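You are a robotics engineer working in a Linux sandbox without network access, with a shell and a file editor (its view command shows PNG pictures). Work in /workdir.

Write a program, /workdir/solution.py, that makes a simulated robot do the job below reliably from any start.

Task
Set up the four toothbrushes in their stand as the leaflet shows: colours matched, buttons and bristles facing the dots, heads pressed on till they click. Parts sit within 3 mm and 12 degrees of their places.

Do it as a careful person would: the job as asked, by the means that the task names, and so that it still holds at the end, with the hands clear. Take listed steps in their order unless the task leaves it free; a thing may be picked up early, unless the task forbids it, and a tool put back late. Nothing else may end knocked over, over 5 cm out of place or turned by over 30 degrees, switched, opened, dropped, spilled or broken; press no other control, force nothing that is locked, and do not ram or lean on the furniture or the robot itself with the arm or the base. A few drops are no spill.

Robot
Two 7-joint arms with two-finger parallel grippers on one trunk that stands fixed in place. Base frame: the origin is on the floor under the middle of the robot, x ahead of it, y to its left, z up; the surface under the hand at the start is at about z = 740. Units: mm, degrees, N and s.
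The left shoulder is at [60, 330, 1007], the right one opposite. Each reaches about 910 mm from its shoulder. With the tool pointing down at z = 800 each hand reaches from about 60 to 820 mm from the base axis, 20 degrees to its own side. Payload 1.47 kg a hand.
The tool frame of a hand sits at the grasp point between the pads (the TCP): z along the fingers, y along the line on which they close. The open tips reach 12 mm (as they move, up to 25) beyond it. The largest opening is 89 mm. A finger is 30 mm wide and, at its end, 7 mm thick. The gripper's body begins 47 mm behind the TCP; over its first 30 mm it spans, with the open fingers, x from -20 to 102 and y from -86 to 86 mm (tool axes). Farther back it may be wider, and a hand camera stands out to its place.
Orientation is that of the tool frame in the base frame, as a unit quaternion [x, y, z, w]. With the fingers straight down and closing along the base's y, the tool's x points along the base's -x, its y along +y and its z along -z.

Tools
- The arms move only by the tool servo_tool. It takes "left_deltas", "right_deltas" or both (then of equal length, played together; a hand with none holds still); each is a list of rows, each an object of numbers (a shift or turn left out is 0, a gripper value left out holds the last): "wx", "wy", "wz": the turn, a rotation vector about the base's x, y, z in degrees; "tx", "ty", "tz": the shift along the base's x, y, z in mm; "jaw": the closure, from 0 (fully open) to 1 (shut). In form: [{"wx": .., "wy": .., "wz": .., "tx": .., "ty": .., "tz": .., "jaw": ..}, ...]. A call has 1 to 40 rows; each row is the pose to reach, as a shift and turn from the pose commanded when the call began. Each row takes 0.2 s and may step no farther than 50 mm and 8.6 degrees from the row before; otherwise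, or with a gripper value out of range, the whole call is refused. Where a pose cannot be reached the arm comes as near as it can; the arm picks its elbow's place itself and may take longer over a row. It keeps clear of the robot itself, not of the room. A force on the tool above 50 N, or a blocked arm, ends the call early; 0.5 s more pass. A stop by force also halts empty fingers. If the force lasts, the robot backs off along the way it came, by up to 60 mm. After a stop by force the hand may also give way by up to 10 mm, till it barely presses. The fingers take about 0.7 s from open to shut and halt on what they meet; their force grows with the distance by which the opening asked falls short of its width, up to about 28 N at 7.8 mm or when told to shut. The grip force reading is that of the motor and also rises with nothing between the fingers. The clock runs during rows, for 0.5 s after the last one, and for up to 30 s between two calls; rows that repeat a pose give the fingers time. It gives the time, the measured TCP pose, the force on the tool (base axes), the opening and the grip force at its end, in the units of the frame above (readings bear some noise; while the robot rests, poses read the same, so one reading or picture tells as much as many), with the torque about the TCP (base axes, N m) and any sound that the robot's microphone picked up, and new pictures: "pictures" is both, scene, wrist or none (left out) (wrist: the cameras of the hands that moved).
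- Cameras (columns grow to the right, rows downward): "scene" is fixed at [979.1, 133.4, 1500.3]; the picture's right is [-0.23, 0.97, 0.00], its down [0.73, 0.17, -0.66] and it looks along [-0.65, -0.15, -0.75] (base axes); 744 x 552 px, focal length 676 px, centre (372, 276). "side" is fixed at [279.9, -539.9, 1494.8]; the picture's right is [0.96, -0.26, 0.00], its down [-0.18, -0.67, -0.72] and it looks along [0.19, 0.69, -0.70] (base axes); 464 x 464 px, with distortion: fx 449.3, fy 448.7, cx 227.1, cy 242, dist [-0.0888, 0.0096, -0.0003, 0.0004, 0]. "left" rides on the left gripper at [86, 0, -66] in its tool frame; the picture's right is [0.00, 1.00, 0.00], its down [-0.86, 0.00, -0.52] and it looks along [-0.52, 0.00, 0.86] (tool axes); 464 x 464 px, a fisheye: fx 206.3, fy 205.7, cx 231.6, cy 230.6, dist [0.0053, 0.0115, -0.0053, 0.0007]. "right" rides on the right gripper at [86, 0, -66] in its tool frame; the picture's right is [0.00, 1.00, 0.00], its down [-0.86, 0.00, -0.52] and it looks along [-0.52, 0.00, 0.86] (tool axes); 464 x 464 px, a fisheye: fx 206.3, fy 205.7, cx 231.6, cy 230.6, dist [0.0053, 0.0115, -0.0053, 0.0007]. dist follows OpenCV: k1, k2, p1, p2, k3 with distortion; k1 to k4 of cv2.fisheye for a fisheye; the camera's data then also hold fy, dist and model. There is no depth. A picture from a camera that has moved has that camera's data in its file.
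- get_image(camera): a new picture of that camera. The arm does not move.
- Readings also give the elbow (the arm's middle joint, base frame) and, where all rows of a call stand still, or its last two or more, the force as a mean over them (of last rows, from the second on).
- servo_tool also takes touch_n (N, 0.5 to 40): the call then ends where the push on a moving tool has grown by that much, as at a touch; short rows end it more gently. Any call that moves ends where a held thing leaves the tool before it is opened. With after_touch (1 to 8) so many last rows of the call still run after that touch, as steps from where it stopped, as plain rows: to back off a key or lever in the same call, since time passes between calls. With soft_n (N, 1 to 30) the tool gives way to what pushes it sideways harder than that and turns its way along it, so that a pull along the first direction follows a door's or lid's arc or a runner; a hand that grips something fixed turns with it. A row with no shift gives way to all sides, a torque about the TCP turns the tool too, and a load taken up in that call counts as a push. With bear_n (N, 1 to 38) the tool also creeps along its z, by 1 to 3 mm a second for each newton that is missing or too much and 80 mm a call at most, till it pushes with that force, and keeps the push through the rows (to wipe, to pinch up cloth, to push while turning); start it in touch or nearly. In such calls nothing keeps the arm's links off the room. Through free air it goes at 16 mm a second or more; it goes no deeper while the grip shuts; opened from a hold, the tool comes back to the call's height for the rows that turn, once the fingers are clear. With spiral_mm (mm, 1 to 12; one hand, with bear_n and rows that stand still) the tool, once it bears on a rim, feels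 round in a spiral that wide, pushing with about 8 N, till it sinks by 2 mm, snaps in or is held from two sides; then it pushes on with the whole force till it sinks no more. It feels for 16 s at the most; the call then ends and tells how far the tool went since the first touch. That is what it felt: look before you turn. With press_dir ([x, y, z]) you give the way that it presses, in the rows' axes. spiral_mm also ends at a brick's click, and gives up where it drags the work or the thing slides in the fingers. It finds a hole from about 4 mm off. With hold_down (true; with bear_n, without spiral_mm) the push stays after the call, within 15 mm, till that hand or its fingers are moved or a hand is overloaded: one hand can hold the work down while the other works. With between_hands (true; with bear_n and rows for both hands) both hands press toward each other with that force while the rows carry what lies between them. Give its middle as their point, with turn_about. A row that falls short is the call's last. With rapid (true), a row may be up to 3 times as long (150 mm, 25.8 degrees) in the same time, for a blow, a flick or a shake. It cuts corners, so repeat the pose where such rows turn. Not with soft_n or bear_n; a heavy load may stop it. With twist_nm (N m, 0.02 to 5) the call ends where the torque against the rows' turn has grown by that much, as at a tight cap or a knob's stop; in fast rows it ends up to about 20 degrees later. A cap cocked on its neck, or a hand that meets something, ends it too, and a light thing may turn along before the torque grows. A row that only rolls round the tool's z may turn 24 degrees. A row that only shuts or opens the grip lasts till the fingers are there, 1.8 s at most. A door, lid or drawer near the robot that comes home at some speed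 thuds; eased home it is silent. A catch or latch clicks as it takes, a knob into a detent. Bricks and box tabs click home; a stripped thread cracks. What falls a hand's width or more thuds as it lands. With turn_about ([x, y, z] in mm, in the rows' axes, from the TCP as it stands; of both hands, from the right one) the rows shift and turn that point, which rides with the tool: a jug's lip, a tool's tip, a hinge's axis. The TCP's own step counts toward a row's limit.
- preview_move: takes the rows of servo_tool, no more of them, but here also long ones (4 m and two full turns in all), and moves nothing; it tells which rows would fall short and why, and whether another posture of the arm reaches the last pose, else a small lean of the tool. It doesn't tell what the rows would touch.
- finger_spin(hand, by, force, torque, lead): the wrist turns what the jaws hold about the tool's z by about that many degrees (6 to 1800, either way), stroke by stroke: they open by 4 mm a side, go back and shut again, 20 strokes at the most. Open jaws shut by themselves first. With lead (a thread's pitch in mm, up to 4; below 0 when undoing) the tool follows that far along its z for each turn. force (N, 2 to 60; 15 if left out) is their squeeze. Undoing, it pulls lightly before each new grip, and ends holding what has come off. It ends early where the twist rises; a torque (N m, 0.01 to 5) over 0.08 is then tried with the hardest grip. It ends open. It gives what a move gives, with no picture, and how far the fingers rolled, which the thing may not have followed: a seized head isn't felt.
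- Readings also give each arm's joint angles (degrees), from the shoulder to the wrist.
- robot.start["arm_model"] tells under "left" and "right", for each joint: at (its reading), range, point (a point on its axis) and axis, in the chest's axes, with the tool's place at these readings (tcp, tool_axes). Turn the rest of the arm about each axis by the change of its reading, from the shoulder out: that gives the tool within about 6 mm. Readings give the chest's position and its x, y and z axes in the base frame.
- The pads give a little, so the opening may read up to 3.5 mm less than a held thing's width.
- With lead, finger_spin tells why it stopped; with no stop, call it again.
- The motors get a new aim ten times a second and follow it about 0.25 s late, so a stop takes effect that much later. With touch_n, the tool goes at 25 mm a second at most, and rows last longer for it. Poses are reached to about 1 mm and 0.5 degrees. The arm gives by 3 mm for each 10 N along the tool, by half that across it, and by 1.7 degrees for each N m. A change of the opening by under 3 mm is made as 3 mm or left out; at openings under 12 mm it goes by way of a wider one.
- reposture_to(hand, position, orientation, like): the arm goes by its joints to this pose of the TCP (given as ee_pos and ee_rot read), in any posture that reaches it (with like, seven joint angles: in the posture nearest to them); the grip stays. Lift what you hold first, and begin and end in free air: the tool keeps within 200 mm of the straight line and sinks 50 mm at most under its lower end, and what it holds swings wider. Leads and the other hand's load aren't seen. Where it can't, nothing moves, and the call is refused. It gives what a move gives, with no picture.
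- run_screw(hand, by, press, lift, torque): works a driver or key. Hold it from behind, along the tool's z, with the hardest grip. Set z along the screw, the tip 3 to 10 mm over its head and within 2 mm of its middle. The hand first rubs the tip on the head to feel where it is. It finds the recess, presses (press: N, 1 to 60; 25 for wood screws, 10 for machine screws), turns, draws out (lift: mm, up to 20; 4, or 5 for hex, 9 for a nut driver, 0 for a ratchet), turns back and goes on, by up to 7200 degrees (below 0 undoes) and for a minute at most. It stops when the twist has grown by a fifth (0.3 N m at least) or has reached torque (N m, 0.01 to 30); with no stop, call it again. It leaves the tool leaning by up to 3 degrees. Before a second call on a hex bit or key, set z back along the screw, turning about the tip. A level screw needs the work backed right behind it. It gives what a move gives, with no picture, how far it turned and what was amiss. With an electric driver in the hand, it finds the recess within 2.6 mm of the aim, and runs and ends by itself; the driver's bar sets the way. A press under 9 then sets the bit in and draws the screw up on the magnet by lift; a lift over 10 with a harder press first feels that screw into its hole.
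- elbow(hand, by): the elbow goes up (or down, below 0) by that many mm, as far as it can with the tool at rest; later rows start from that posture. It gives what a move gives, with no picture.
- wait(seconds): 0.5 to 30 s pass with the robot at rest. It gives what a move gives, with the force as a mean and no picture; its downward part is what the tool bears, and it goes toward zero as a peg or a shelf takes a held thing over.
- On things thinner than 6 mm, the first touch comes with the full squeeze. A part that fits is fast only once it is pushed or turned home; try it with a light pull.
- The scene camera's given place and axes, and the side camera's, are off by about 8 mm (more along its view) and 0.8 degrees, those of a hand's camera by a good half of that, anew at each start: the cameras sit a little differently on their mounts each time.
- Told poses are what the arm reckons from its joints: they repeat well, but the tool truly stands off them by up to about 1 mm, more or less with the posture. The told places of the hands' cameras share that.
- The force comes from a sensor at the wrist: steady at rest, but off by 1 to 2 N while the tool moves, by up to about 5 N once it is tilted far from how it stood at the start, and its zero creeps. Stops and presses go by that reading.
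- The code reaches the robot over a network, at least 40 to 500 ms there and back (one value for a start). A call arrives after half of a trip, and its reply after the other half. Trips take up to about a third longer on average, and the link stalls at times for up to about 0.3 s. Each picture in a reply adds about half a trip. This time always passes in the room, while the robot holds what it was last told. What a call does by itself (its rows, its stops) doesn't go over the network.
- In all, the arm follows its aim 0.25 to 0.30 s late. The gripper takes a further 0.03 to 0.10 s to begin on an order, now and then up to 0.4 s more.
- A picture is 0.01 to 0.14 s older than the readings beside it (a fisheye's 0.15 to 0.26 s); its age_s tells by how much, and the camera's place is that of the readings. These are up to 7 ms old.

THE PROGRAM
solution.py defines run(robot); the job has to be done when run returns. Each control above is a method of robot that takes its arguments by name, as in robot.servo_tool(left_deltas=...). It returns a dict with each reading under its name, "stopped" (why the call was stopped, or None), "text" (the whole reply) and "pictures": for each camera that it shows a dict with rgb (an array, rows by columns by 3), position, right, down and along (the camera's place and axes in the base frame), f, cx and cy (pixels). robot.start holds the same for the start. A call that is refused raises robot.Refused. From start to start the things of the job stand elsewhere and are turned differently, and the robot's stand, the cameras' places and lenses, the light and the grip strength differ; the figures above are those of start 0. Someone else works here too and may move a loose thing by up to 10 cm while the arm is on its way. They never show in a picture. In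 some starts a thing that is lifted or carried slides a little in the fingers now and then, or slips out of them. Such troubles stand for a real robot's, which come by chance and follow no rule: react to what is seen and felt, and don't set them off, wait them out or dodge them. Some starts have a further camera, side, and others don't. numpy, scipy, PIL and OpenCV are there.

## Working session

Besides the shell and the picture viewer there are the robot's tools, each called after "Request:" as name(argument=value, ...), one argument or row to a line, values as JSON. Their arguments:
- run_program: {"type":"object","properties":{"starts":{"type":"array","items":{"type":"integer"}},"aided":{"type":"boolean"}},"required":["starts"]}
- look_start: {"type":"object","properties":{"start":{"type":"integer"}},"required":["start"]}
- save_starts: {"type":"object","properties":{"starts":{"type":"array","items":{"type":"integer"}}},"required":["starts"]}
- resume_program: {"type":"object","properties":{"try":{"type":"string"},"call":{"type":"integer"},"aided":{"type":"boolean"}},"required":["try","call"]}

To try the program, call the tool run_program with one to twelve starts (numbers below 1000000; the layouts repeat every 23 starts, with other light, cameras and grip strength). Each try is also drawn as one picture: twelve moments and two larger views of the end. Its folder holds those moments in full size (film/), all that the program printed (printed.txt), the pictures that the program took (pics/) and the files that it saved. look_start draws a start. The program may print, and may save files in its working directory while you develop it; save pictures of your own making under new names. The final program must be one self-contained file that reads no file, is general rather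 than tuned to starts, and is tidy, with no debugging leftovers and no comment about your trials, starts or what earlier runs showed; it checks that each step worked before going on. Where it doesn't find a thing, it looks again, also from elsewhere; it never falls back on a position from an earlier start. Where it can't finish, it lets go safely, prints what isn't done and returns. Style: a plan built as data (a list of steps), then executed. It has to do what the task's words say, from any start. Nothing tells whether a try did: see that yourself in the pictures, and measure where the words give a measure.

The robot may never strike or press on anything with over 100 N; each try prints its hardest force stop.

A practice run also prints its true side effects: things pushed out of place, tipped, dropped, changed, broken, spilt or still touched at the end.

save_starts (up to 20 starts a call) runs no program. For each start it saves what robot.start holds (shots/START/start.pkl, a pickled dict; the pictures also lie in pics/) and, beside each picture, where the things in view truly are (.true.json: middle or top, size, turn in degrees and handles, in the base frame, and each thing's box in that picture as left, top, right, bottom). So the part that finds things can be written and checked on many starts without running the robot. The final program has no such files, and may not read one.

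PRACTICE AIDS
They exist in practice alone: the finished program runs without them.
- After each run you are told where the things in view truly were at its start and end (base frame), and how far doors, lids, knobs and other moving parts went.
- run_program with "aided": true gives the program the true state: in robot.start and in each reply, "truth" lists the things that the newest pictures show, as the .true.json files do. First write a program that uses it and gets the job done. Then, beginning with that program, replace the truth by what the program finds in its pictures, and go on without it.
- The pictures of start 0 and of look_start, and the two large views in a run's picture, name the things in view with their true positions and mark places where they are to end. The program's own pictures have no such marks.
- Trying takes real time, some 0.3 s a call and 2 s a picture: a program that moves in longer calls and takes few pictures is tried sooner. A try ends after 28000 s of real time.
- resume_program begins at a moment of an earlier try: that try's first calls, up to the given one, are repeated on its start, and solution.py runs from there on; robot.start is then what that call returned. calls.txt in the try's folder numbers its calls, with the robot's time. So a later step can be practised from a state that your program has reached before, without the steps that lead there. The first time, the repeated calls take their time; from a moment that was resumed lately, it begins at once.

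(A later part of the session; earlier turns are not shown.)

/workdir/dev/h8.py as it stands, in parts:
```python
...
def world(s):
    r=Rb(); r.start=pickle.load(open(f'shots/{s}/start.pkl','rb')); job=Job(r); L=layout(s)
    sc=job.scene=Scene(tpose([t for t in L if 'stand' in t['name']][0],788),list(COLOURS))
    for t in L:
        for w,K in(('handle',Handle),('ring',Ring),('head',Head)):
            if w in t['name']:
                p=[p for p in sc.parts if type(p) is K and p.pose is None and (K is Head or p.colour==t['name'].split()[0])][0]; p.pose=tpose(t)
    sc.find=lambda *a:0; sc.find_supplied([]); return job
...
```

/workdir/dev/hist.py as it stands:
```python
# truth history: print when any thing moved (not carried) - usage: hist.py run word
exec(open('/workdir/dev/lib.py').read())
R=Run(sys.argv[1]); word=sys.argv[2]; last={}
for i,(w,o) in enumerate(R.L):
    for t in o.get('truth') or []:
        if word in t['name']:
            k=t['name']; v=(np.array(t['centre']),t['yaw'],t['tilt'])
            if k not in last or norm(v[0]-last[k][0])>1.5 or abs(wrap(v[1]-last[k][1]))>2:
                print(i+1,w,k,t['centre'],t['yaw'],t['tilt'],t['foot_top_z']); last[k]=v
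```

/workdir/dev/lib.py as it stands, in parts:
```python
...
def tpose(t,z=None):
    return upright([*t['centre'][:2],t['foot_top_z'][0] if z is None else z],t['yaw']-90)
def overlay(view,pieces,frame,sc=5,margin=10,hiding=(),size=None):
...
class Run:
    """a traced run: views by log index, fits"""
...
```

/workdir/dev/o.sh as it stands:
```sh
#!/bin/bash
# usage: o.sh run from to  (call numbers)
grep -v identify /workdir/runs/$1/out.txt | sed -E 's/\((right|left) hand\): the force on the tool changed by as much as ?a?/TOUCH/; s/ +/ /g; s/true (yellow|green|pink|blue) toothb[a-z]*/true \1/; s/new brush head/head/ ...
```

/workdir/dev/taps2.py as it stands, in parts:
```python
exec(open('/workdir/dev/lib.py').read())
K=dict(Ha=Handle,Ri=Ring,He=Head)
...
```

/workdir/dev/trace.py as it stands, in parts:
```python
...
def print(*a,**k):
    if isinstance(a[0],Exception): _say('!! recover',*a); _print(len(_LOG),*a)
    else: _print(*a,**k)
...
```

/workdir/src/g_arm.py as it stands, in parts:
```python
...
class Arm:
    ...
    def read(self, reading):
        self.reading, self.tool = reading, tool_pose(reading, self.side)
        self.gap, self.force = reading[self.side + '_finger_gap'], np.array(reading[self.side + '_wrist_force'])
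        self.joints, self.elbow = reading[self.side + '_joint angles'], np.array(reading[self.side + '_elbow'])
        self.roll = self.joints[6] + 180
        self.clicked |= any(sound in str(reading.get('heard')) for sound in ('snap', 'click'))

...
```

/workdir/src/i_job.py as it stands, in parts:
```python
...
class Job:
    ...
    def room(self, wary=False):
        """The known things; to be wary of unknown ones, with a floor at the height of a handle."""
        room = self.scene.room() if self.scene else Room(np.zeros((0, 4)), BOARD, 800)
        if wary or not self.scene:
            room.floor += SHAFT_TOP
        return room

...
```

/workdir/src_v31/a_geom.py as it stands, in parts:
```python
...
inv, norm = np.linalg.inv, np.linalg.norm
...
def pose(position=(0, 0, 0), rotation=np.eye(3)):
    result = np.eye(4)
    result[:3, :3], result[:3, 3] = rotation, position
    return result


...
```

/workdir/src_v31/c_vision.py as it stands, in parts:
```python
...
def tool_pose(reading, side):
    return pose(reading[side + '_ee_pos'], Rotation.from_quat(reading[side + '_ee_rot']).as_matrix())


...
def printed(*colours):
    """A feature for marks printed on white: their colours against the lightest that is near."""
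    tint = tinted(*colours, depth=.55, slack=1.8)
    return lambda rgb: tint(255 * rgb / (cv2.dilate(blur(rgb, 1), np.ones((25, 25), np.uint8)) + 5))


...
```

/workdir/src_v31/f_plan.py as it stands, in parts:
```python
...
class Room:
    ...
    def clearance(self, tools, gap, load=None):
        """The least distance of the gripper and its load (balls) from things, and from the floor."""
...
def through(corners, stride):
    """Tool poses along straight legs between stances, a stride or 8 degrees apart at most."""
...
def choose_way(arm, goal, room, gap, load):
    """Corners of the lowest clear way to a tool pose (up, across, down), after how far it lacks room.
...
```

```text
truly, at the start (base frame, mm): toothbrush stand middle [619.0, 92.0, 770.0], turned 55.0 degrees; blue toothbrush handle middle [502.0, 209.0, 818.0], turned -68.0 degrees; blue marker ring middle [629.0, -143.0, 764.0], turned -93.0 degrees; pink toothbrush handle middle [661.0, 286.0, 818.0], turned -123.0 degrees; pink marker ring middle [564.0, -140.0, 764.0], turned -93.0 degrees; green toothbrush handle middle [593.0, 234.0, 818.0], turned -93.0 degrees; green marker ring middle [632.0, -83.0, 764.0], turned -93.0 degrees; yellow toothbrush handle middle [531.0, 292.0, 818.0], turned -43.0 degrees; yellow marker ring middle [567.0, -80.0, 764.0], turned -93.0 degrees; new brush head middle [484.0, 94.0, 789.0], turned -93.0 degrees; new brush head middle [481.0, 28.0, 789.0], turned -58.0 degrees; new brush head middle [477.0, -35.0, 789.0], turned -118.0 degrees; new brush head middle [474.0, -101.0, 789.0], turned -78.0 degrees; grey work board middle [565.0, 70.0, 753.0], turned -93.0 degrees
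truly, at the end (base frame, mm): toothbrush stand middle [619.0, 92.0, 770.0], turned 55.0 degrees; blue toothbrush handle middle [569.0, 32.0, 828.0], turned 54.0 degrees; blue marker ring middle [569.0, 32.0, 870.0], turned -146.0 degrees; pink toothbrush handle middle [743.0, 239.0, 754.0], turned 5.0 degrees; pink marker ring middle [564.0, -140.0, 764.0], turned -93.0 degrees; green toothbrush handle middle [629.0, 116.0, 828.0], turned 53.0 degrees; green marker ring middle [629.0, 117.0, 870.0], turned 174.0 degrees; yellow toothbrush handle middle [659.0, 159.0, 828.0], turned 52.0 degrees; yellow marker ring middle [660.0, 159.0, 870.0], turned 158.0 degrees; new brush head middle [631.0, 115.0, 911.0], turned 54.0 degrees; new brush head middle [570.0, 30.0, 912.0], turned 55.0 degrees; new brush head middle [477.0, -35.0, 789.0], turned -118.0 degrees; new brush head middle [661.0, 157.0, 911.0], turned 55.0 degrees; boat funnel middle [545.0, 685.0, 762.0], turned -90.0 degrees
52 the pink handle was DROPPED
53 search pink handle
56 no grasp brings the pink handle to its place
56 search pink handle
59 no grasp brings the pink handle to its place
59 search pink handle
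62 no grasp brings the pink handle to its place
62 search pink handle
65 no grasp brings the pink handle to its place
65 search pink handle
68 no grasp brings the pink handle to its place
68 search pink handle
71 no grasp brings the pink handle to its place
71 search pink handle
74 no grasp brings the pink handle to its place
not done: put handle pink
not done: put ring pink
not done: put head pink
not done: face head pink
not done: click head pink
taps Ha1 Ha1 Ha1 Ri1 Ri1 Ri1 He1 He1 He2
yaws b-1 g-2 y-3 n-1 n0 n0

start 50: the program ran to its end; ended at 969 s after 335 calls; force stops 0; side effects: none; picture: runs/021_start50/film.png
truly, at the start (base frame, mm): toothbrush stand middle [600.0, -46.0, 770.0], turned -90.0 degrees; blue toothbrush handle middle [484.0, 78.0, 818.0], turned -65.0 degrees; blue marker ring middle [632.0, -266.0, 764.0], turned -90.0 degrees; pink toothbrush handle middle [638.0, 164.0, 818.0], turned -120.0 degrees; pink marker ring middle [567.0, -267.0, 764.0], turned -90.0 degrees; green toothbrush handle middle [574.0, 108.0, 818.0], turned -90.0 degrees; green marker ring middle [631.0, -206.0, 764.0], turned -90.0 degrees; yellow toothbrush handle middle [508.0, 163.0, 818.0], turned -40.0 degrees; yellow marker ring middle [566.0, -207.0, 764.0], turned -90.0 degrees; new brush head middle [473.0, -38.0, 789.0], turned -90.0 degrees; new brush head middle [474.0, -104.0, 789.0], turned -55.0 degrees; new brush head middle [474.0, -167.0, 789.0], turned -115.0 degrees; new brush head middle [475.0, -233.0, 789.0], turned -75.0 degrees; grey work board middle [555.0, -57.0, 753.0], turned -90.0 degrees
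truly, at the end (base frame, mm): toothbrush stand middle [600.0, -46.0, 770.0], turned -90.0 degrees; blue toothbrush handle middle [606.0, 31.0, 828.0], turned -90.0 degrees; blue marker ring middle [606.0, 31.0, 870.0], turned 72.0 degrees; pink toothbrush handle middle [606.0, -21.0, 828.0], turned -90.0 degrees; pink marker ring middle [606.0, -20.0, 870.0], turned 44.0 degrees; green toothbrush handle middle [606.0, -73.0, 828.0], turned -89.0 degrees; green marker ring middle [606.0, -73.0, 870.0], turned 94.0 degrees; yellow toothbrush handle middle [607.0, -124.0, 828.0], turned -89.0 degrees; yellow marker ring middle [607.0, -124.0, 870.0], turned 103.0 degrees; new brush head middle [603.0, -21.0, 911.0], turned -87.0 degrees; new brush head middle [516.0, -78.0, 758.0], turned 100.0 degrees; new brush head middle [605.0, -124.0, 911.0], turned -88.0 degrees; new brush head middle [604.0, -73.0, 911.0], turned -85.0 degrees; boat funnel middle [545.0, 535.0, 762.0], turned -90.0 degrees; funnel crown middle [465.0, 611.0, 746.0], turned -90.0 degrees; boat funnel middle [545.0, 590.0, 762.0], turned -90.0 degrees
39 the green handle has slipped in the fingers
96 the yellow ring was DROPPED
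97 search yellow ring
135 the pink ring was DROPPED
136 search pink ring
171 the teal head was DROPPED
172 search teal head
185 the teal head was DROPPED
186 search teal head
254 no grasp brings the teal head to its place
255 search teal head
259 no grasp brings the teal head to its place
259 search teal head
262 no grasp brings the teal head to its place
262 search teal head
312 no grasp brings the teal head to its place
313 search teal head
316 no grasp brings the teal head to its place
316 search teal head
319 no grasp brings the teal head to its place
319 search teal head
322 no grasp brings the teal head to its place
322 search teal head
325 no grasp brings the teal head to its place
325 search teal head
328 no grasp brings the teal head to its place
328 search teal head
331 no grasp brings the teal head to its place
331 search teal head
334 no grasp brings the teal head to its place
not done: put head blue
not done: face head blue
not done: click head blue
taps Ha1 Ha1 Ha1 Ha1 Ri1 Ri1 Ri1 Ri1 He1 He1 He1
yaws b0 p0 g1 y1 n3 n2 n5

start 51: the program ran to its end; ended at 1228 s after 303 calls; force stops 0; side effects: none; picture: runs/021_start51/film.png
truly, at the start (base frame, mm): toothbrush stand middle [613.0, 78.0, 770.0], turned -124.0 degrees; blue toothbrush handle middle [509.0, 212.0, 818.0], turned -64.0 degrees; blue marker ring middle [658.0, -131.0, 764.0], turned -89.0 degrees; pink toothbrush handle middle [663.0, 299.0, 818.0], turned -119.0 degrees; pink marker ring middle [593.0, -132.0, 764.0], turned -89.0 degrees; green toothbrush handle middle [599.0, 243.0, 818.0], turned -89.0 degrees; green marker ring middle [657.0, -71.0, 764.0], turned -89.0 degrees; yellow toothbrush handle middle [533.0, 297.0, 818.0], turned -39.0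 degrees; yellow marker ring middle [592.0, -72.0, 764.0], turned -89.0 degrees; new brush head middle [498.0, 97.0, 789.0], turned -89.0 degrees; new brush head middle [499.0, 31.0, 789.0], turned -54.0 degrees; new brush head middle [500.0, -32.0, 789.0], turned -114.0 degrees; new brush head middle [500.0, -98.0, 789.0], turned -74.0 degrees; grey work board middle [581.0, 78.0, 753.0], turned -89.0 degrees; boat funnel middle [595.0, 635.0, 762.0], turned -90.0 degrees; boat funnel middle [595.0, 690.0, 762.0], turned -90.0 degrees
truly, at the end (base frame, mm): toothbrush stand middle [613.0, 78.0, 770.0], turned -124.0 degrees; blue toothbrush handle middle [661.0, 140.0, 828.0], turned -125.0 degrees; blue marker ring middle [661.0, 140.0, 870.0], turned 10.0 degrees; pink toothbrush handle middle [632.0, 96.0, 828.0], turned -124.0 degrees; pink marker ring middle [632.0, 96.0, 870.0], turned 6.0 degrees; green toothbrush handle middle [553.0, 98.0, 763.0], turned 154.0 degrees; green marker ring middle [657.0, -71.0, 764.0], turned -89.0 degrees; yellow toothbrush handle middle [510.0, 131.0, 768.0], turned -161.0 degrees; yellow marker ring middle [592.0, -72.0, 764.0], turned -89.0 degrees; new brush head middle [495.0, 96.0, 790.0], turned -75.0 degrees; new brush head middle [499.0, 31.0, 789.0], turned -54.0 degrees; new brush head middle [500.0, -32.0, 789.0], turned -111.0 degrees; new brush head middle [488.0, -15.0, 758.0], turned 74.0 degrees; boat funnel middle [595.0, 635.0, 762.0], turned -90.0 degrees; funnel crown middle [515.0, 711.0, 746.0], turned -90.0 degrees; boat funnel middle [595.0, 690.0, 762.0], turned -90.0 degrees
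60 the green handle was DROPPED
61 search green handle
66 no grasp brings the green handle to its place
66 search green handle
70 no grasp brings the green handle to its place
70 search green handle
73 no grasp brings the green handle to its place
73 search green handle
76 no grasp brings the green handle to its place
76 search green handle
79 no grasp brings the green handle to its place
79 search green handle
82 no grasp brings the green handle to its place
82 search green handle
85 no grasp brings the green handle to its place
92 the yellow handle was DROPPED
93 search yellow handle
96 no grasp brings the yellow handle to its place
96 search yellow handle
99 no grasp brings the yellow handle to its place
99 search yellow handle
102 no grasp brings the yellow handle to its place
102 search yellow handle
105 no grasp brings the yellow handle to its place
105 search yellow handle
108 no grasp brings the yellow handle to its place
108 search yellow handle
111 no grasp brings the yellow handle to its place
111 search yellow handle
114 no grasp brings the yellow handle to its place
148 the teal head was DROPPED
149 search teal head
154 the teal head is not where it was
155 search teal head
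163 the teal head cannot be got at
164 search teal head
173 the teal head cannot be got at
174 search teal head
183 the teal head cannot be got at
184 search teal head
193 the teal head cannot be got at
194 search teal head
204 the teal head cannot be got at
205 search teal head
214 the teal head cannot be got at
215 search teal head
225 the teal head cannot be got at
226 search teal head
236 the teal head cannot be got at
237 search teal head
247 the teal head cannot be got at
248 search teal head
258 the teal head cannot be got at
259 search teal head
269 the teal head cannot be got at
270 search teal head
280 the teal head cannot be got at
281 search teal head
290 the teal head cannot be got at
291 search teal head
301 the teal head cannot be got at
not done: put handle green
not done: put handle yellow
not done: put ring green
not done: put ring yellow
not done: put head blue
not done: face head blue
not done: click head blue
not done: put head pink
not done: face head pink
not done: click head pink
not done: put head green
not done: face head green
not done: click head green
not done: put head yellow
not done: face head yellow
not done: click head yellow
taps Ha1 Ha1 Ri1 Ri1
yaws b-1 p0

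start 52: the program ran to its end; ended at 1093 s after 309 calls; force stops 1, the hardest at 50 N; side effects: none; picture: runs/021_start52/film.png
truly, at the start (base frame, mm): toothbrush stand middle [575.0, 34.0, 770.0], turned -87.0 degrees; blue toothbrush handle middle [453.0, 153.0, 818.0], turned -62.0 degrees; blue marker ring middle [616.0, -184.0, 764.0], turned -87.0 degrees; pink toothbrush handle middle [604.0, 246.0, 818.0], turned -117.0 degrees; pink marker ring middle [551.0, -188.0, 764.0], turned -87.0 degrees; green toothbrush handle middle [542.0, 187.0, 818.0], turned -87.0 degrees; green marker ring middle [613.0, -125.0, 764.0], turned -87.0 degrees; yellow toothbrush handle middle [474.0, 239.0, 818.0], turned -37.0 degrees; yellow marker ring middle [548.0, -128.0, 764.0], turned -87.0 degrees; new brush head middle [447.0, 37.0, 789.0], turned -87.0 degrees; new brush head middle [451.0, -29.0, 789.0], turned -52.0 degrees; new brush head middle [454.0, -92.0, 789.0], turned -112.0 degrees; new brush head middle [457.0, -158.0, 789.0], turned -72.0 degrees; grey work board middle [530.0, 22.0, 753.0], turned -87.0 degrees
truly, at the end (base frame, mm): toothbrush stand middle [575.0, 34.0, 770.0], turned -87.0 degrees; blue toothbrush handle middle [576.0, 112.0, 828.0], turned -87.0 degrees; blue marker ring middle [676.0, 112.0, 749.0], turned -30.0 degrees; pink toothbrush handle middle [580.0, 60.0, 828.0], turned -87.0 degrees; pink marker ring middle [579.0, 60.0, 870.0], turned 26.0 degrees; green toothbrush handle middle [582.0, 8.0, 828.0], turned -88.0 degrees; green marker ring middle [582.0, 8.0, 870.0], turned -51.0 degrees; yellow toothbrush handle middle [585.0, -44.0, 828.0], turned -87.0 degrees; yellow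 marker ring middle [584.0, -44.0, 870.0], turned -72.0 degrees; new brush head middle [493.0, 13.0, 759.0], turned -83.0 degrees; new brush head middle [495.0, 262.0, 755.0], turned -170.0 degrees; new brush head middle [523.0, 280.0, 755.0], turned 133.0 degrees; new brush head middle [583.0, -44.0, 911.0], turned -86.0 degrees
117 the blue ring was DROPPED
118 search blue ring
122 no grasp brings the blue ring to its place
122 search blue ring
127 no grasp brings the blue ring to its place
127 search blue ring
130 no grasp brings the blue ring to its place
130 search blue ring
133 no grasp brings the blue ring to its place
133 search blue ring
136 no grasp brings the blue ring to its place
136 search blue ring
139 no grasp brings the blue ring to its place
139 search blue ring
142 no grasp brings the blue ring to its place
185 the teal head was DROPPED
186 search teal head
215 the teal head was DROPPED
216 put_aside
223 the teal head is not where it was
224 search teal head
252 the teal head was DROPPED
258 the teal head is not where it was
259 search teal head
274 no grasp brings the teal head to its place
274 search teal head
277 no grasp brings the teal head to its place
277 search teal head
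280 no grasp brings the teal head to its place
280 search teal head
283 no grasp brings the teal head to its place
283 search teal head
286 no grasp brings the teal head to its place
286 search teal head
291 no grasp brings the teal head to its place
291 search teal head
295 no grasp brings the teal head to its place
295 search teal head
299 no grasp brings the teal head to its place
299 search teal head
302 no grasp brings the teal head to its place
302 search teal head
305 no grasp brings the teal head to its place
305 search teal head
308 no grasp brings the teal head to its place
not done: put ring blue
not done: put head green
not done: face head green
not done: click head green
not done: put head pink
not done: face head pink
not done: click head pink
not done: put head blue
not done: face head blue
not done: click head blue
taps Ha1 Ha1 Ha1 Ha1 Ri1 Ri1 Ri1 He1
yaws b0 p0 g-1 y0 n1

start 53: the program ran to its end; ended at 821 s after 284 calls; force stops 1, the hardest at 50 N; side effects: none; picture: runs/021_start53/film.png
truly, at the start (base frame, mm): toothbrush stand middle [693.0, -34.0, 770.0], turned -85.0 degrees; blue toothbrush handle middle [567.0, 80.0, 818.0], turned -60.0 degrees; blue marker ring middle [743.0, -250.0, 764.0], turned -85.0 degrees; pink toothbrush handle middle [713.0, 179.0, 818.0], turned -115.0 degrees; pink marker ring middle [679.0, -256.0, 764.0], turned -85.0 degrees; green toothbrush handle middle [654.0, 118.0, 818.0], turned -85.0 degrees; green marker ring middle [738.0, -190.0, 764.0], turned -85.0 degrees; yellow toothbrush handle middle [584.0, 167.0, 818.0], turned -35.0 degrees; yellow marker ring middle [673.0, -196.0, 764.0], turned -85.0 degrees; new brush head middle [566.0, -35.0, 789.0],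 turned -85.0 degrees; new brush head middle [572.0, -101.0, 789.0], turned -50.0 degrees; new brush head middle [578.0, -164.0, 789.0], turned -110.0 degrees; new brush head middle [584.0, -230.0, 789.0], turned -70.0 degrees; funnel crown middle [565.0, 673.0, 746.0], turned -90.0 degrees; funnel crown middle [565.0, 611.0, 746.0], turned -90.0 degrees; wheelhouse roof middle [575.0, 765.0, 750.0], turned -100.0 degrees
truly, at the end (base frame, mm): toothbrush stand middle [693.0, -34.0, 770.0], turned -85.0 degrees; blue toothbrush handle middle [692.0, 45.0, 828.0], turned -85.0 degrees; blue marker ring middle [692.0, 45.0, 870.0], turned 8.0 degrees; pink toothbrush handle middle [567.0, 47.0, 763.0], turned -23.0 degrees; pink marker ring middle [679.0, -256.0, 764.0], turned -85.0 degrees; green toothbrush handle middle [702.0, -59.0, 828.0], turned -86.0 degrees; green marker ring middle [702.0, -59.0, 870.0], turned -160.0 degrees; yellow toothbrush handle middle [706.0, -111.0, 828.0], turned -85.0 degrees; yellow marker ring middle [706.0, -110.0, 870.0], turned 165.0 degrees; new brush head middle [704.0, -111.0, 911.0], turned -84.0 degrees; new brush head middle [651.0, -17.0, 790.0], turned -63.0 degrees; new brush head middle [700.0, -59.0, 911.0], turned -85.0 degrees; new brush head middle [690.0, 45.0, 911.0], turned -82.0 degrees; funnel crown middle [565.0, 611.0, 746.0], turned -90.0 degrees; boat funnel middle [645.0, 535.0, 762.0], turned -90.0 degrees; boat funnel middle [645.0, 590.0, 762.0], turned -90.0 degrees
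25 the yellow handle was DROPPED
26 search yellow handle
70 the pink handle was DROPPED
71 search pink handle
76 no grasp brings the pink handle to its place
76 search pink handle
79 no grasp brings the pink handle to its place
79 search pink handle
82 no grasp brings the pink handle to its place
82 search pink handle
85 no grasp brings the pink handle to its place
85 search pink handle
88 no grasp brings the pink handle to its place
88 search pink handle
91 no grasp brings the pink handle to its place
91 search pink handle
94 no grasp brings the pink handle to its place
149 the blue ring was DROPPED
150 search blue ring
246 the teal head was DROPPED
247 search teal head
not done: put handle pink
not done: put ring pink
not done: put head pink
not done: face head pink
not done: click head pink
taps Ha1 Ha1 Ha1 Ri1 Ri2 Ri1 He1 He1 He1
yaws b0 g-1 y0 n1 n0 n3

start 54: the program ran to its end; ended at 768 s after 250 calls; force stops 1, the hardest at 50 N; side effects: none; picture: runs/021_start54/film.png
truly, at the start (base frame, mm): toothbrush stand middle [636.0, -7.0, 770.0], turned -85.0 degrees; blue toothbrush handle middle [510.0, 106.0, 818.0], turned -60.0 degrees; blue marker ring middle [686.0, -224.0, 764.0], turned -85.0 degrees; pink toothbrush handle middle [656.0, 205.0, 818.0], turned -115.0 degrees; pink marker ring middle [622.0, -230.0, 764.0], turned -85.0 degrees; green toothbrush handle middle [597.0, 145.0, 818.0], turned -85.0 degrees; green marker ring middle [681.0, -164.0, 764.0], turned -85.0 degrees; yellow toothbrush handle middle [527.0, 193.0, 818.0], turned -35.0 degrees; yellow marker ring middle [616.0, -170.0, 764.0], turned -85.0 degrees; new brush head middle [508.0, -9.0, 789.0], turned -85.0 degrees; new brush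 head middle [515.0, -75.0, 789.0], turned -50.0 degrees; new brush head middle [521.0, -138.0, 789.0], turned -110.0 degrees; new brush head middle [527.0, -204.0, 789.0], turned -70.0 degrees; grey work board middle [592.0, -22.0, 753.0], turned -85.0 degrees
truly, at the end (base frame, mm): toothbrush stand middle [636.0, -7.0, 770.0], turned -85.0 degrees; blue toothbrush handle middle [635.0, 71.0, 828.0], turned -84.0 degrees; blue marker ring middle [635.0, 71.0, 870.0], turned 61.0 degrees; pink toothbrush handle middle [640.0, 19.0, 828.0], turned -84.0 degrees; pink marker ring middle [660.0, -125.0, 756.0], turned -18.0 degrees; green toothbrush handle middle [774.0, -38.0, 751.0], turned -7.0 degrees; green marker ring middle [681.0, -164.0, 764.0], turned -85.0 degrees; yellow toothbrush handle middle [649.0, -84.0, 828.0], turned -83.0 degrees; yellow marker ring middle [649.0, -84.0, 870.0], turned 69.0 degrees; new brush head middle [647.0, -85.0, 911.0], turned -83.0 degrees; new brush head middle [633.0, 71.0, 911.0], turned -85.0 degrees; new brush head middle [521.0, -138.0, 789.0], turned -110.0 degrees; new brush head middle [527.0, -204.0, 789.0], turned -70.0 degrees; boat funnel middle [595.0, 585.0, 762.0], turned -90.0 degrees; funnel crown middle [515.0, 661.0, 746.0], turned -90.0 degrees; boat funnel middle [595.0, 640.0, 762.0], turned -90.0 degrees
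41 the green handle was DROPPED
42 search green handle
47 no grasp brings the green handle to its place
47 search green handle
50 no grasp brings the green handle to its place
50 search green handle
53 no grasp brings the green handle to its place
53 search green handle
56 no grasp brings the green handle to its place
56 search green handle
59 no grasp brings the green handle to its place
59 search green handle
62 no grasp brings the green handle to its place
62 search green handle
65 no grasp brings the green handle to its place
88 the blue handle was DROPPED
89 search blue handle
143 the pink ring was DROPPED
144 search pink ring
147 no grasp brings the pink ring to its place
147 search pink ring
150 no grasp brings the pink ring to its place
150 search pink ring
153 no grasp brings the pink ring to its place
153 search pink ring
156 no grasp brings the pink ring to its place
156 search pink ring
159 no grasp brings the pink ring to its place
159 search pink ring
162 no grasp brings the pink ring to its place
162 search pink ring
165 no grasp brings the pink ring to its place
not done: put handle green
not done: put ring green
not done: put ring pink
not done: put head green
not done: face head green
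not done: click head green
not done: put head pink
not done: face head pink
not done: click head pink
taps Ha1 Ha1 Ha1 Ri1 Ri1 He1 He1
yaws b1 p1 y2 n2 n0

start 55: the program ran to its end; ended at 727 s after 216 calls; force stops 1, the hardest at 50 N; side effects: none; picture: runs/021_start55/film.png
truly, at the start (base frame, mm): toothbrush stand middle [558.0, 78.0, 770.0], turned -92.0 degrees; blue toothbrush handle middle [448.0, 207.0, 818.0], turned -67.0 degrees; blue marker ring middle [580.0, -143.0, 764.0], turned -92.0 degrees; pink toothbrush handle middle [605.0, 287.0, 818.0], turned -122.0 degrees; pink marker ring middle [515.0, -140.0, 764.0], turned -92.0 degrees; green toothbrush handle middle [539.0, 234.0, 818.0], turned -92.0 degrees; green marker ring middle [582.0, -83.0, 764.0], turned -92.0 degrees; yellow toothbrush handle middle [476.0, 291.0, 818.0], turned -42.0 degrees; yellow marker ring middle [517.0, -80.0, 764.0], turned -92.0 degrees; new brush head middle [431.0, 93.0, 789.0], turned -92.0 degrees; new brush head middle [429.0, 27.0, 789.0], turned -57.0 degrees; new brush head middle [427.0, -36.0, 789.0], turned -117.0 degrees; new brush head middle [425.0, -103.0, 789.0], turned -77.0 degrees; grey work board middle [513.0, 70.0, 753.0], turned -92.0 degrees
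truly, at the end (base frame, mm): toothbrush stand middle [558.0, 78.0, 770.0], turned -92.0 degrees; blue toothbrush handle middle [567.0, 156.0, 828.0], turned -95.0 degrees; blue marker ring middle [567.0, 156.0, 870.0], turned 16.0 degrees; pink toothbrush handle middle [468.0, 57.0, 763.0], turned 162.0 degrees; pink marker ring middle [515.0, -140.0, 764.0], turned -92.0 degrees; green toothbrush handle middle [473.0, 45.0, 788.0], turned -98.0 degrees; green marker ring middle [582.0, -83.0, 764.0], turned -92.0 degrees; yellow toothbrush handle middle [561.0, 0.0, 828.0], turned -94.0 degrees; yellow marker ring middle [561.0, 0.0, 870.0], turned -165.0 degrees; new brush head middle [431.0, 93.0, 789.0], turned -92.0 degrees; new brush head middle [430.0, 27.0, 789.0], turned -44.0 degrees; new brush head middle [559.0, 0.0, 911.0], turned -94.0 degrees; new brush head middle [565.0, 156.0, 911.0], turned -94.0 degrees; boat funnel middle [495.0, 635.0, 762.0], turned -90.0 degrees; boat funnel middle [495.0, 690.0, 762.0], turned -90.0 degrees
40 the pink handle was DROPPED
41 search pink handle
45 no grasp brings the pink handle to its place
45 search pink handle
48 no grasp brings the pink handle to its place
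48 search pink handle
51 no grasp brings the pink handle to its place
51 search pink handle
54 no grasp brings the pink handle to its place
54 search pink handle
57 no grasp brings the pink handle to its place
57 search pink handle
60 no grasp brings the pink handle to its place
60 search pink handle
63 no grasp brings the pink handle to its place
73 the green handle was DROPPED
74 search green handle
78 no grasp brings the green handle to its place
78 search green handle
81 no grasp brings the green handle to its place
81 search green handle
85 no grasp brings the green handle to its place
85 search green handle
88 no grasp brings the green handle to its place
88 search green handle
92 no grasp brings the green handle to its place
92 search green handle
95 no grasp brings the green handle to its place
95 search green handle
99 no grasp brings the green handle to its place
131 the yellow ring was DROPPED
132 search yellow ring
not done: put handle pink
not done: put handle green
not done: put ring pink
not done: put ring green
not done: put head pink
not done: face head pink
not done: click head pink
not done: put head green
not done: face head green
not done: click head green
taps Ha1 Ha1 Ri1 Ri1 He1 He1
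yaws b-3 y-2 n-2 n-2

start 56: the program ran to its end; ended at 1079 s after 378 calls; force stops 0; side effects: none; picture: runs/021_start56/film.png
truly, at the start (base frame, mm): toothbrush stand middle [619.0, -24.0, 770.0], turned 42.0 degrees; blue toothbrush handle middle [515.0, 122.0, 818.0], turned -68.0 degrees; blue marker ring middle [643.0, -230.0, 764.0], turned -93.0 degrees; pink toothbrush handle middle [674.0, 199.0, 818.0], turned -123.0 degrees; pink marker ring middle [578.0, -227.0, 764.0], turned -93.0 degrees; green toothbrush handle middle [607.0, 147.0, 818.0], turned -93.0 degrees; green marker ring middle [646.0, -170.0, 764.0], turned -93.0 degrees; yellow toothbrush handle middle [545.0, 205.0, 818.0], turned -43.0 degrees; yellow marker ring middle [581.0, -167.0, 764.0], turned -93.0 degrees; new brush head middle [497.0, 7.0, 789.0], turned -93.0 degrees; new brush head middle [494.0, -59.0, 789.0], turned -58.0 degrees; new brush head middle [491.0, -121.0, 789.0], turned -118.0 degrees; new brush head middle [487.0, -188.0, 789.0], turned -78.0 degrees; grey work board middle [578.0, -17.0, 753.0], turned -93.0 degrees
truly, at the end (base frame, mm): toothbrush stand middle [619.0, -24.0, 770.0], turned 42.0 degrees; blue toothbrush handle middle [557.0, -72.0, 828.0], turned 41.0 degrees; blue marker ring middle [557.0, -71.0, 870.0], turned -162.0 degrees; pink toothbrush handle middle [596.0, -37.0, 828.0], turned 41.0 degrees; pink marker ring middle [596.0, -37.0, 870.0], turned 159.0 degrees; green toothbrush handle middle [634.0, -1.0, 828.0], turned 42.0 degrees; green marker ring middle [634.0, -1.0, 870.0], turned -143.0 degrees; yellow toothbrush handle middle [673.0, 33.0, 828.0], turned 42.0 degrees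; yellow marker ring middle [673.0, 33.0, 870.0], turned -155.0 degrees; new brush head middle [674.0, 32.0, 911.0], turned 42.0 degrees; new brush head middle [441.0, -63.0, 755.0], turned -103.0 degrees; new brush head middle [597.0, -38.0, 911.0], turned 40.0 degrees; new brush head middle [636.0, -3.0, 911.0], turned 48.0 degrees; boat funnel middle [595.0, 585.0, 762.0], turned -90.0 degrees; funnel crown middle [515.0, 661.0, 746.0], turned -90.0 degrees; boat funnel middle [595.0, 640.0, 762.0], turned -90.0 degrees
259 the teal head was DROPPED
260 search teal head
276 the teal head is not to be seen
276 search teal head
285 the teal head cannot be got at
286 search teal head
310 the teal head is not to be seen
310 search teal head
318 the teal head cannot be got at
319 search teal head
343 the teal head is not to be seen
343 search teal head
351 the teal head cannot be got at
352 search teal head
377 the teal head is not to be seen
not done: put head blue
not done: face head blue
not done: click head blue
taps Ha1 Ha1 Ha1 Ha1 Ri1 Ri2 Ri1 Ri1 He1 He1 He1
yaws b-1 p-1 g0 y0 n0 n-2 n6

start 57: the program ran to its end; ended at 1166 s after 338 calls; force stops 0; side effects: none; picture: runs/021_start57/film.png
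truly, at the start (base frame, mm): toothbrush stand middle [589.0, -23.0, 770.0], turned -52.0 degrees; blue toothbrush handle middle [466.0, 84.0, 818.0], turned -61.0 degrees; blue marker ring middle [635.0, -250.0, 764.0], turned -86.0 degrees; pink toothbrush handle middle [614.0, 180.0, 818.0], turned -116.0 degrees; pink marker ring middle [570.0, -254.0, 764.0], turned -86.0 degrees; green toothbrush handle middle [553.0, 120.0, 818.0], turned -86.0 degrees; green marker ring middle [631.0, -190.0, 764.0], turned -86.0 degrees; yellow toothbrush handle middle [484.0, 170.0, 818.0], turned -36.0 degrees; yellow marker ring middle [566.0, -195.0, 764.0], turned -86.0 degrees; new brush head middle [462.0, -32.0, 789.0], turned -86.0 degrees; new brush head middle [467.0, -98.0, 789.0], turned -51.0 degrees; new brush head middle [471.0, -161.0, 789.0], turned -111.0 degrees; new brush head middle [476.0, -227.0, 789.0], turned -71.0 degrees; grey work board middle [545.0, -46.0, 753.0], turned -86.0 degrees
truly, at the end (base frame, mm): toothbrush stand middle [588.0, -22.0, 770.0], turned -52.0 degrees; blue toothbrush handle middle [433.0, 11.0, 763.0], turned -31.0 degrees; blue marker ring middle [635.0, -250.0, 764.0], turned -86.0 degrees; pink toothbrush handle middle [577.0, 2.0, 828.0], turned -54.0 degrees; pink marker ring middle [577.0, 2.0, 870.0], turned 121.0 degrees; green toothbrush handle middle [609.0, -39.0, 828.0], turned -53.0 degrees; green marker ring middle [609.0, -39.0, 870.0], turned 84.0 degrees; yellow toothbrush handle middle [439.0, 104.0, 763.0], turned -37.0 degrees; yellow marker ring middle [566.0, -194.0, 764.0], turned -86.0 degrees; new brush head middle [507.0, -32.0, 758.0], turned 110.0 degrees; new brush head middle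 [504.0, -67.0, 758.0], turned 141.0 degrees; new brush head middle [451.0, -159.0, 758.0], turned -57.0 degrees; new brush head middle [608.0, -41.0, 911.0], turned -53.0 degrees; boat funnel middle [545.0, 535.0, 762.0], turned -90.0 degrees; funnel crown middle [465.0, 611.0, 746.0], turned -90.0 degrees; boat funnel middle [545.0, 590.0, 762.0], turned -90.0 degrees
17 the yellow handle is not where it was
18 search yellow handle
21 no grasp brings the yellow handle to its place
21 search yellow handle
27 the yellow handle cannot be got at
28 search yellow handle
34 the yellow handle cannot be got at
35 search yellow handle
41 the yellow handle cannot be got at
42 search yellow handle
48 the yellow handle cannot be got at
49 search yellow handle
55 the yellow handle cannot be got at
56 search yellow handle
62 the yellow handle cannot be got at
88 the pink handle was DROPPED
89 search pink handle
107 the blue handle is not where it was
107 search blue handle
110 no grasp brings the blue handle to its place
110 search blue handle
113 no grasp brings the blue handle to its place
113 search blue handle
116 no grasp brings the blue handle to its place
116 search blue handle
119 no grasp brings the blue handle to its place
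119 search blue handle
122 no grasp brings the blue handle to its place
122 search blue handle
125 no grasp brings the blue handle to its place
125 search blue handle
128 no grasp brings the blue handle to its place
137 the green ring was DROPPED
138 search green ring
183 the teal head was DROPPED
184 search teal head
196 the teal head was DROPPED
197 search teal head
209 the teal head was DROPPED
210 search teal head
255 the teal head has not been caught
257 search teal head
269 the teal head has not been caught
271 search teal head
283 the teal head has not been caught
285 search teal head
296 the teal head has not been caught
298 search teal head
310 the teal head has not been caught
312 search teal head
325 the teal head has not been caught
327 search teal head
334 no grasp brings the teal head to its place
334 search teal head
337 no grasp brings the teal head to its place
not done: put handle yellow
not done: put handle blue
not done: put ring yellow
not done: put ring blue
not done: put head yellow
not done: face head yellow
not done: click head yellow
not done: put head pink
not done: face head pink
not done: click head pink
not done: put head blue
not done: face head blue
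not done: click head blue
taps Ha1 Ha1 Ri1 Ri2 He1
yaws p-2 g-1 n-1
```

```bash
cd /workdir && cat > dev/cat.py <<'EOF'
# catalogue of falls: truth after the fall, first pose found, outcome
exec(open('/workdir/dev/lib.py').read())
import re
for run in sys.argv[1:]:
    R=Run(os.path.basename(run)); lines=open(R.dir+'/printed.txt').read().split('\n'); P=[(int(m[1]),m[2]) for l in lines if (m:=re.match(r'(\d+) (.*)',l))]
    for i,(call,text) in enumerate(P):
        if not('DROPPED' in text or 'slipped' in text): continue
        name=' '.join(text.split()[1:3]); word={'handle':name.split()[0]+' toothbrush','ring':name.split()[0]+' marker','head':'head'}[name.split()[1]]
        nxt=[c for c,t in P[i+1:] if 'DROPPED' in t or 'slipped' in t]; end=nxt[0] if nxt else 9999
        hand=tool_pose(R.L[call-1][1],'left' if 'left' in R.L[call][1].get('text','')[:0] else 'left')
        T=None
        for _,o in R.L[call+1:call+14]:
            c=[t for t in o.get('truth') or [] if word in t['name'] and (word!='head' or (t['tilt']>8 and t['centre'][2]<860))]
            if c: T=c[-1]; break
        out=[re.sub(r'the \w+ \w+ ','',t)[:14] for c,t in P[i+1:] if c<end and name in t and 'search' not in t]
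        from collections import Counter
        print(R.name[-2:],call,name,T and (np.array(T['centre']),'yaw',T['yaw'],'tilt',T['tilt'],T['foot_top_z']),dict(Counter(out)))
EOF
python3 dev/cat.py runs/021_* | sed 's/array//;s/[(),]//g'
```

```text
46 65 yellow handle [527. 260. 763.] 'yaw' -86.0 'tilt' 90 [750.0 777.0] {'no grasp bring': 4 'does not go on': 1 'is not where i': 1}
46 182 blue ring [ 542. -150.  756.] 'yaw' -83.0 'tilt' 0 [752.0 760.0] {}
46 223 green ring [ 546. -129.  764.] 'yaw' -106.0 'tilt' 0 [760.0 768.0] {'no grasp bring': 5}
46 330 teal head None {'is not where i': 1}
46 398 teal head [539. 289. 754.] 'yaw' -147.0 'tilt' 97 [740.0 767.0] {'is not where i': 1 'no grasp bring': 6}
47 26 blue handle [611.  87. 818.] 'yaw' -32.0 'tilt' 1 [752.0 885.0] {}
47 68 pink handle [666.  49. 788.] 'yaw' 179.0 'tilt' 69 [748.0 827.0] {'no grasp bring': 6 'is not where i': 1}
47 102 green handle [585. 117. 763.] 'yaw' -63.0 'tilt' 90 [750.0 777.0] {}
47 155 blue ring [ 728. -206.  756.] 'yaw' -66.0 'tilt' 0 [752.0 760.0] {'no grasp bring': 7}
47 211 teal head [577. 137. 790.] 'yaw' -155.0 'tilt' 9 [752.0 829.0] {'is not where i': 1}
47 236 teal head [ 514. -180.  755.] 'yaw' -129.0 'tilt' 96 [741.0 769.0] {'is not where i': 1}
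48 106 green ring [626. -90. 792.] 'yaw' 8.0 'tilt' 0 [788.0 796.0] {'no grasp bring': 7}
48 178 yellow ring [ 591. -152.  760.] 'yaw' -65.0 'tilt' 32 [750.0 769.0] {'no grasp bring': 3 'does not go on': 1}
48 275 teal head [519. -93. 779.] 'yaw' 155.0 'tilt' 126 [750.0 808.0] {'does not go on': 1}
49 52 pink handle [743. 239. 754.] 'yaw' 5.0 'tilt' 90 [737.0 770.0] {'no grasp bring': 7}
50 39 green handle [573. 107. 818.] 'yaw' -90.0 'tilt' 0 [752.0 884.0] {}
50 96 yellow ring [ 569. -180.  756.] 'yaw' -69.0 'tilt' 180 [752.0 760.0] {}
50 135 pink ring [ 574. -237.  756.] 'yaw' -65.0 'tilt' 0 [752.0 760.0] {}
50 171 teal head [516. -79. 758.] 'yaw' -35.0 'tilt' 91 [751.0 766.0] {}
50 185 teal head [516. -78. 758.] 'yaw' 100.0 'tilt' 91 [750.0 767.0] {'no grasp bring': 11}
51 60 green handle [531. 113. 766.] 'yaw' -34.0 'tilt' 90 [749.0 782.0] {'no grasp bring': 7}
51 92 yellow handle [501. 129. 777.] 'yaw' -151.0 'tilt' 111 [742.0 813.0] {'no grasp bring': 7}
51 148 teal head [488. -15. 758.] 'yaw' 74.0 'tilt' 91 [750.0 767.0] {'is not where i': 1 'cannot be got ': 14}
52 117 blue ring [676. 112. 749.] 'yaw' -30.0 'tilt' 90 [736.0 761.0] {'no grasp bring': 7}
52 185 teal head [493.  13. 759.] 'yaw' -83.0 'tilt' 85 [747.0 771.0] {}
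52 215 teal head [542. 233. 842.] 'yaw' -145.0 'tilt' 10 [803.0 881.0] {'is not where i': 1}
52 252 teal head [495. 265. 755.] 'yaw' -151.0 'tilt' 96 [741.0 769.0] {'is not where i': 1 'no grasp bring': 11}
53 25 yellow handle [630.  62. 818.] 'yaw' -55.0 'tilt' 0 [752.0 884.0] {}
53 70 pink handle [575.  43. 764.] 'yaw' -23.0 'tilt' 90 [747.0 781.0] {'no grasp bring': 7}
53 149 blue ring [ 743. -250.  764.] 'yaw' -76.0 'tilt' 0 [760.0 768.0] {}
53 246 teal head [651. -17. 790.] 'yaw' -63.0 'tilt' 22 [752.0 828.0] {}
54 41 green handle [774. -38. 751.] 'yaw' -7.0 'tilt' 90 [738.0 765.0] {'no grasp bring': 7}
54 88 blue handle [503.  77. 763.] 'yaw' -85.0 'tilt' 90 [750.0 777.0] {}
54 143 pink ring [ 660. -125.  756.] 'yaw' -18.0 'tilt' 0 [752.0 760.0] {'no grasp bring': 7}
55 40 pink handle [472.  56. 763.] 'yaw' 162.0 'tilt' 90 [750.0 777.0] {'no grasp bring': 7}
55 73 green handle [492.  39. 792.] 'yaw' -86.0 'tilt' 104 [763.0 821.0] {'no grasp bring': 7}
55 131 yellow ring [521. -54. 756.] 'yaw' 83.0 'tilt' 180 [752.0 760.0] {}
56 259 teal head [441. -63. 755.] 'yaw' -103.0 'tilt' 96 [741.0 769.0] {'is not to be s': 4 'cannot be got ': 3}
57 88 pink handle [595.  83. 818.] 'yaw' -82.0 'tilt' 0 [752.0 884.0] {}
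57 137 green ring [ 631. -189.  764.] 'yaw' -94.0 'tilt' 0 [760.0 768.0] {}
57 183 teal head [504. -67. 758.] 'yaw' 143.0 'tilt' 91 [750.0 767.0] {}
57 196 teal head [504. -67. 758.] 'yaw' 141.0 'tilt' 91 [750.0 767.0] {}
57 209 teal head [ 454. -163.  758.] 'yaw' -41.0 'tilt' 91 [750.0 767.0] {'has not been c': 6 'no grasp bring': 2}
```

```bash
cd /workdir && bash dev/o.sh 021_start57 15 28 | cut -c1-190; python3 dev/hist.py 021_start57 "yellow toothbrush" | head; python3 - <<'EOF'
exec(open('/workdir/dev/lib.py').read())
R=Run('021_start57')
for t in R.st['truth']:
    if 'board' in t['name'] or 'head' in t['name']: print(t)
EOF
```

```text
15 r t93 travel/use [399.7 -430.2 1061.3 -0.0 0.2 -70.0] F[0.6 0.1 -0.3] g88.7/0 
16 l t94 travel/look_from [399.9 430.2 1059.5 -0.2 -0.1 69.9] F[-0.2 0.3 -0.1] g88.4/0 
17 l t98 travel/look_from [462.0 133.9 886.1 0.2 0.4 60.0] F[0.3 -0.1 0.0] g49.7/0 
 measure HANDLE [485.3 162.7 750.5] yaw-128 lean0.0 d[1.7 1.0 -0.3][0.0 0.0 -2.4] m0.31 s0.61 true yellow [475 135] yaw-123 tilt32 z[749 878]
!! recover the yellow handle is not where it was
18 l t100 recover [461.9 133.4 946.7 0.1 0.2 60.0] F[0.4 -0.1 -0.4] g49.7/0 
!! search yellow handle 3
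19 l t102 travel/look_at [427.9 150.6 952.3 0.1 -0.1 19.5] F[0.1 0.0 -0.2] g88.4/0 
20 l t104 travel/look_at [483.2 53.0 952.0 0.1 -0.1 19.6] F[0.1 -0.1 -0.1] g88.4/0 
21 l t108 travel/look_at [427.8 150.2 952.3 0.0 0.3 109.5] F[0.1 -0.1 0.0] g88.4/0 
== take yellow handle slot 3
!! recover no grasp brings the yellow handle to its place
!! search yellow handle 3
22 l t120 travel/look_at [357.4 69.1 952.4 0.3 -0.1 4.5] F[0.1 0.2 -0.1] g88.4/0 
23 l t122 travel/look_at [385.4 -38.9 952.0 0.3 -0.1 4.5] F[0.1 -0.2 -0.1] g88.4/0 
24 l t126 travel/look_at [357.2 69.4 952.4 -0.0 0.2 94.3] F[0.3 0.0 -0.1] g88.4/0 
== take yellow handle slot 3
25 l t136 travel/close_on [413.3 68.9 842.8 26.3 -19.9 52.9] F[0.3 -0.2 -0.2] g49.7/0 
 measure HANDLE [480.7 160.4 761.7] yaw-127 lean90.2 d[0.5 0.1 -1.2][0.3 -2.5 -0.0] m0.85 s0.91 true yellow [439 104] yaw-127 tilt90 z[750 777]
26 l t137 close_on/take [413.9 70.7 833.1 27.7 -20.3 53.6] F[0.6 -0.3 -0.1] g49.7/0 
27 l t140 close_on/take [414.4 70.8 802.2 27.6 -20.3 53.7] F[0.4 -0.2 -0.2] g49.7/0 TOUCHw 
!! recover the yellow handle cannot be got at
28 l t141 recover [414.4 71.1 862.0 27.6 -20.2 53.6] F[0.3 0.1 -0.2] g49.7/0 
!! search yellow handle 3
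1 travel/use yellow toothbrush handle [484.0, 170.0, 818.0] -36.0 0 [752.0, 884.0]
17 travel/look_from yellow toothbrush handle [475.0, 135.0, 814.0] -33.0 32 [749.0, 878.0]
18 recover yellow toothbrush handle [439.0, 104.0, 763.0] -37.0 90 [750.0, 777.0]
{'name': 'new brush head', 'centre': [462.0, -32.0, 789.0], 'size': [14.0, 18.0, 75.0], 'yaw': -86.0, 'tilt': 0, 'foot_top_z': [752.0, 827.0]}
{'name': 'new brush head', 'centre': [467.0, -98.0, 789.0], 'size': [14.0, 18.0, 75.0], 'yaw': -51.0, 'tilt': 0, 'foot_top_z': [752.0, 827.0]}
{'name': 'new brush head', 'centre': [471.0, -161.0, 789.0], 'size': [14.0, 18.0, 75.0], 'yaw': -111.0, 'tilt': 0, 'foot_top_z': [752.0, 827.0]}
{'name': 'new brush head', 'centre': [476.0, -227.0, 789.0], 'size': [14.0, 18.0, 75.0], 'yaw': -71.0, 'tilt': 0, 'foot_top_z': [752.0, 827.0]}
{'name': 'grey work board', 'centre': [545.0, -46.0, 753.0], 'size': [500.0, 280.0, 26.0], 'yaw': -86.0, 'tilt': 0, 'foot_top_z': [740.0, 766.0]}
```

```bash
cd /workdir && cat > dev/way.py <<'EOF'
exec(open('/workdir/dev/h8.py').read().split("def vp")[0])
R=Run('021_start57'); job=world(11); sc=job.scene; arm=job.arms[0]
arm.read(R.L[15][1]); arm.aim=arm.tool; goal=tool_pose(R.L[16][1],'left'); room=job.room()
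print([ (str(p),p.pose[:2,3]) for p in sc.parts if isinstance(p,Handle)])
f,c=choose_way(arm,goal,room,88.4,None); print(f,np.array(c))
legs=[through(leg,42) for leg in zip(c,c[1:]) if norm(leg[1]-leg[0])>.01]; T=np.array([t for leg in legs for t in(*leg,leg[-1])])
print(len(T),room.clearance(T,88)[0],room.clearance(T,50)[0]); print(R.L[15][1]['t'],R.L[16][1]['t'],R.L[16][1]['text'][:600])
print(R.L[15][1]['left_joint angles'],R.L[16][1]['left_joint angles'])
EOF
python3 dev/way.py; ls runs/021_start57/film | head -3
```

```text
[('blue handle', array([466.,  84.])), ('pink handle', array([614., 180.])), ('green handle', array([553., 120.])), ('yellow handle', array([484., 170.]))]
0 [[ 399.9   430.2  1059.5    -0.19   -0.13   69.89]
 [ 399.9   430.2  1059.5    -0.19   -0.13   69.89]
 [ 462.    133.9   886.1     0.18    0.37   60.  ]
 [ 462.    133.9   886.1     0.18    0.37   60.  ]]
10 [242.81 203.83 165.05 126.62  88.97  53.64  28.03  19.9   26.12  26.12] [245.45 206.54 167.71 129.05  90.73  53.43  21.37  -0.67  18.54  18.54]
94.5 97.7 t: 97.7
left_ee_pos: [462.0, 133.9, 886.1]
left_ee_rot: [-0.5, 0.866, 0.003, -0.002]
left_wrist_force: [0.3, -0.1, 0.0]
left_mean force: [0.48, -0.37, -0.09]
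left_moment: [0.01, 0.05, 0.0]
left_finger_gap: 49.7
left_gripper_force: 0.1
left_joint angles: [31.8, 2.1, -5.8, 128.6, 0.2, 49.8, -94.2]
left_elbow: [116.0, 300.9, 1297.9]
right_ee_pos: [399.9, -429.9, 1060.8]
right_ee_rot: [0.573, 0.82, -0.001, -0.001]
right_wrist_force: [0.4, 0.2, -0.1]
right_mean force: [0.24, -0.02, 0.03]
right_moment: [-0.02, 0.05, 0.0]
right_finger_gap: 88.7
right_gripper_force: 0.1
right_joint angles: [4.4, -25.5
[15.3, -27.4, -25.1, 125.0, -11.2, 80.2, -115.4] [31.8, 2.1, -5.8, 128.6, 0.2, 49.8, -94.2]
00_0s.png
01_44s.png
02_108s.png
```

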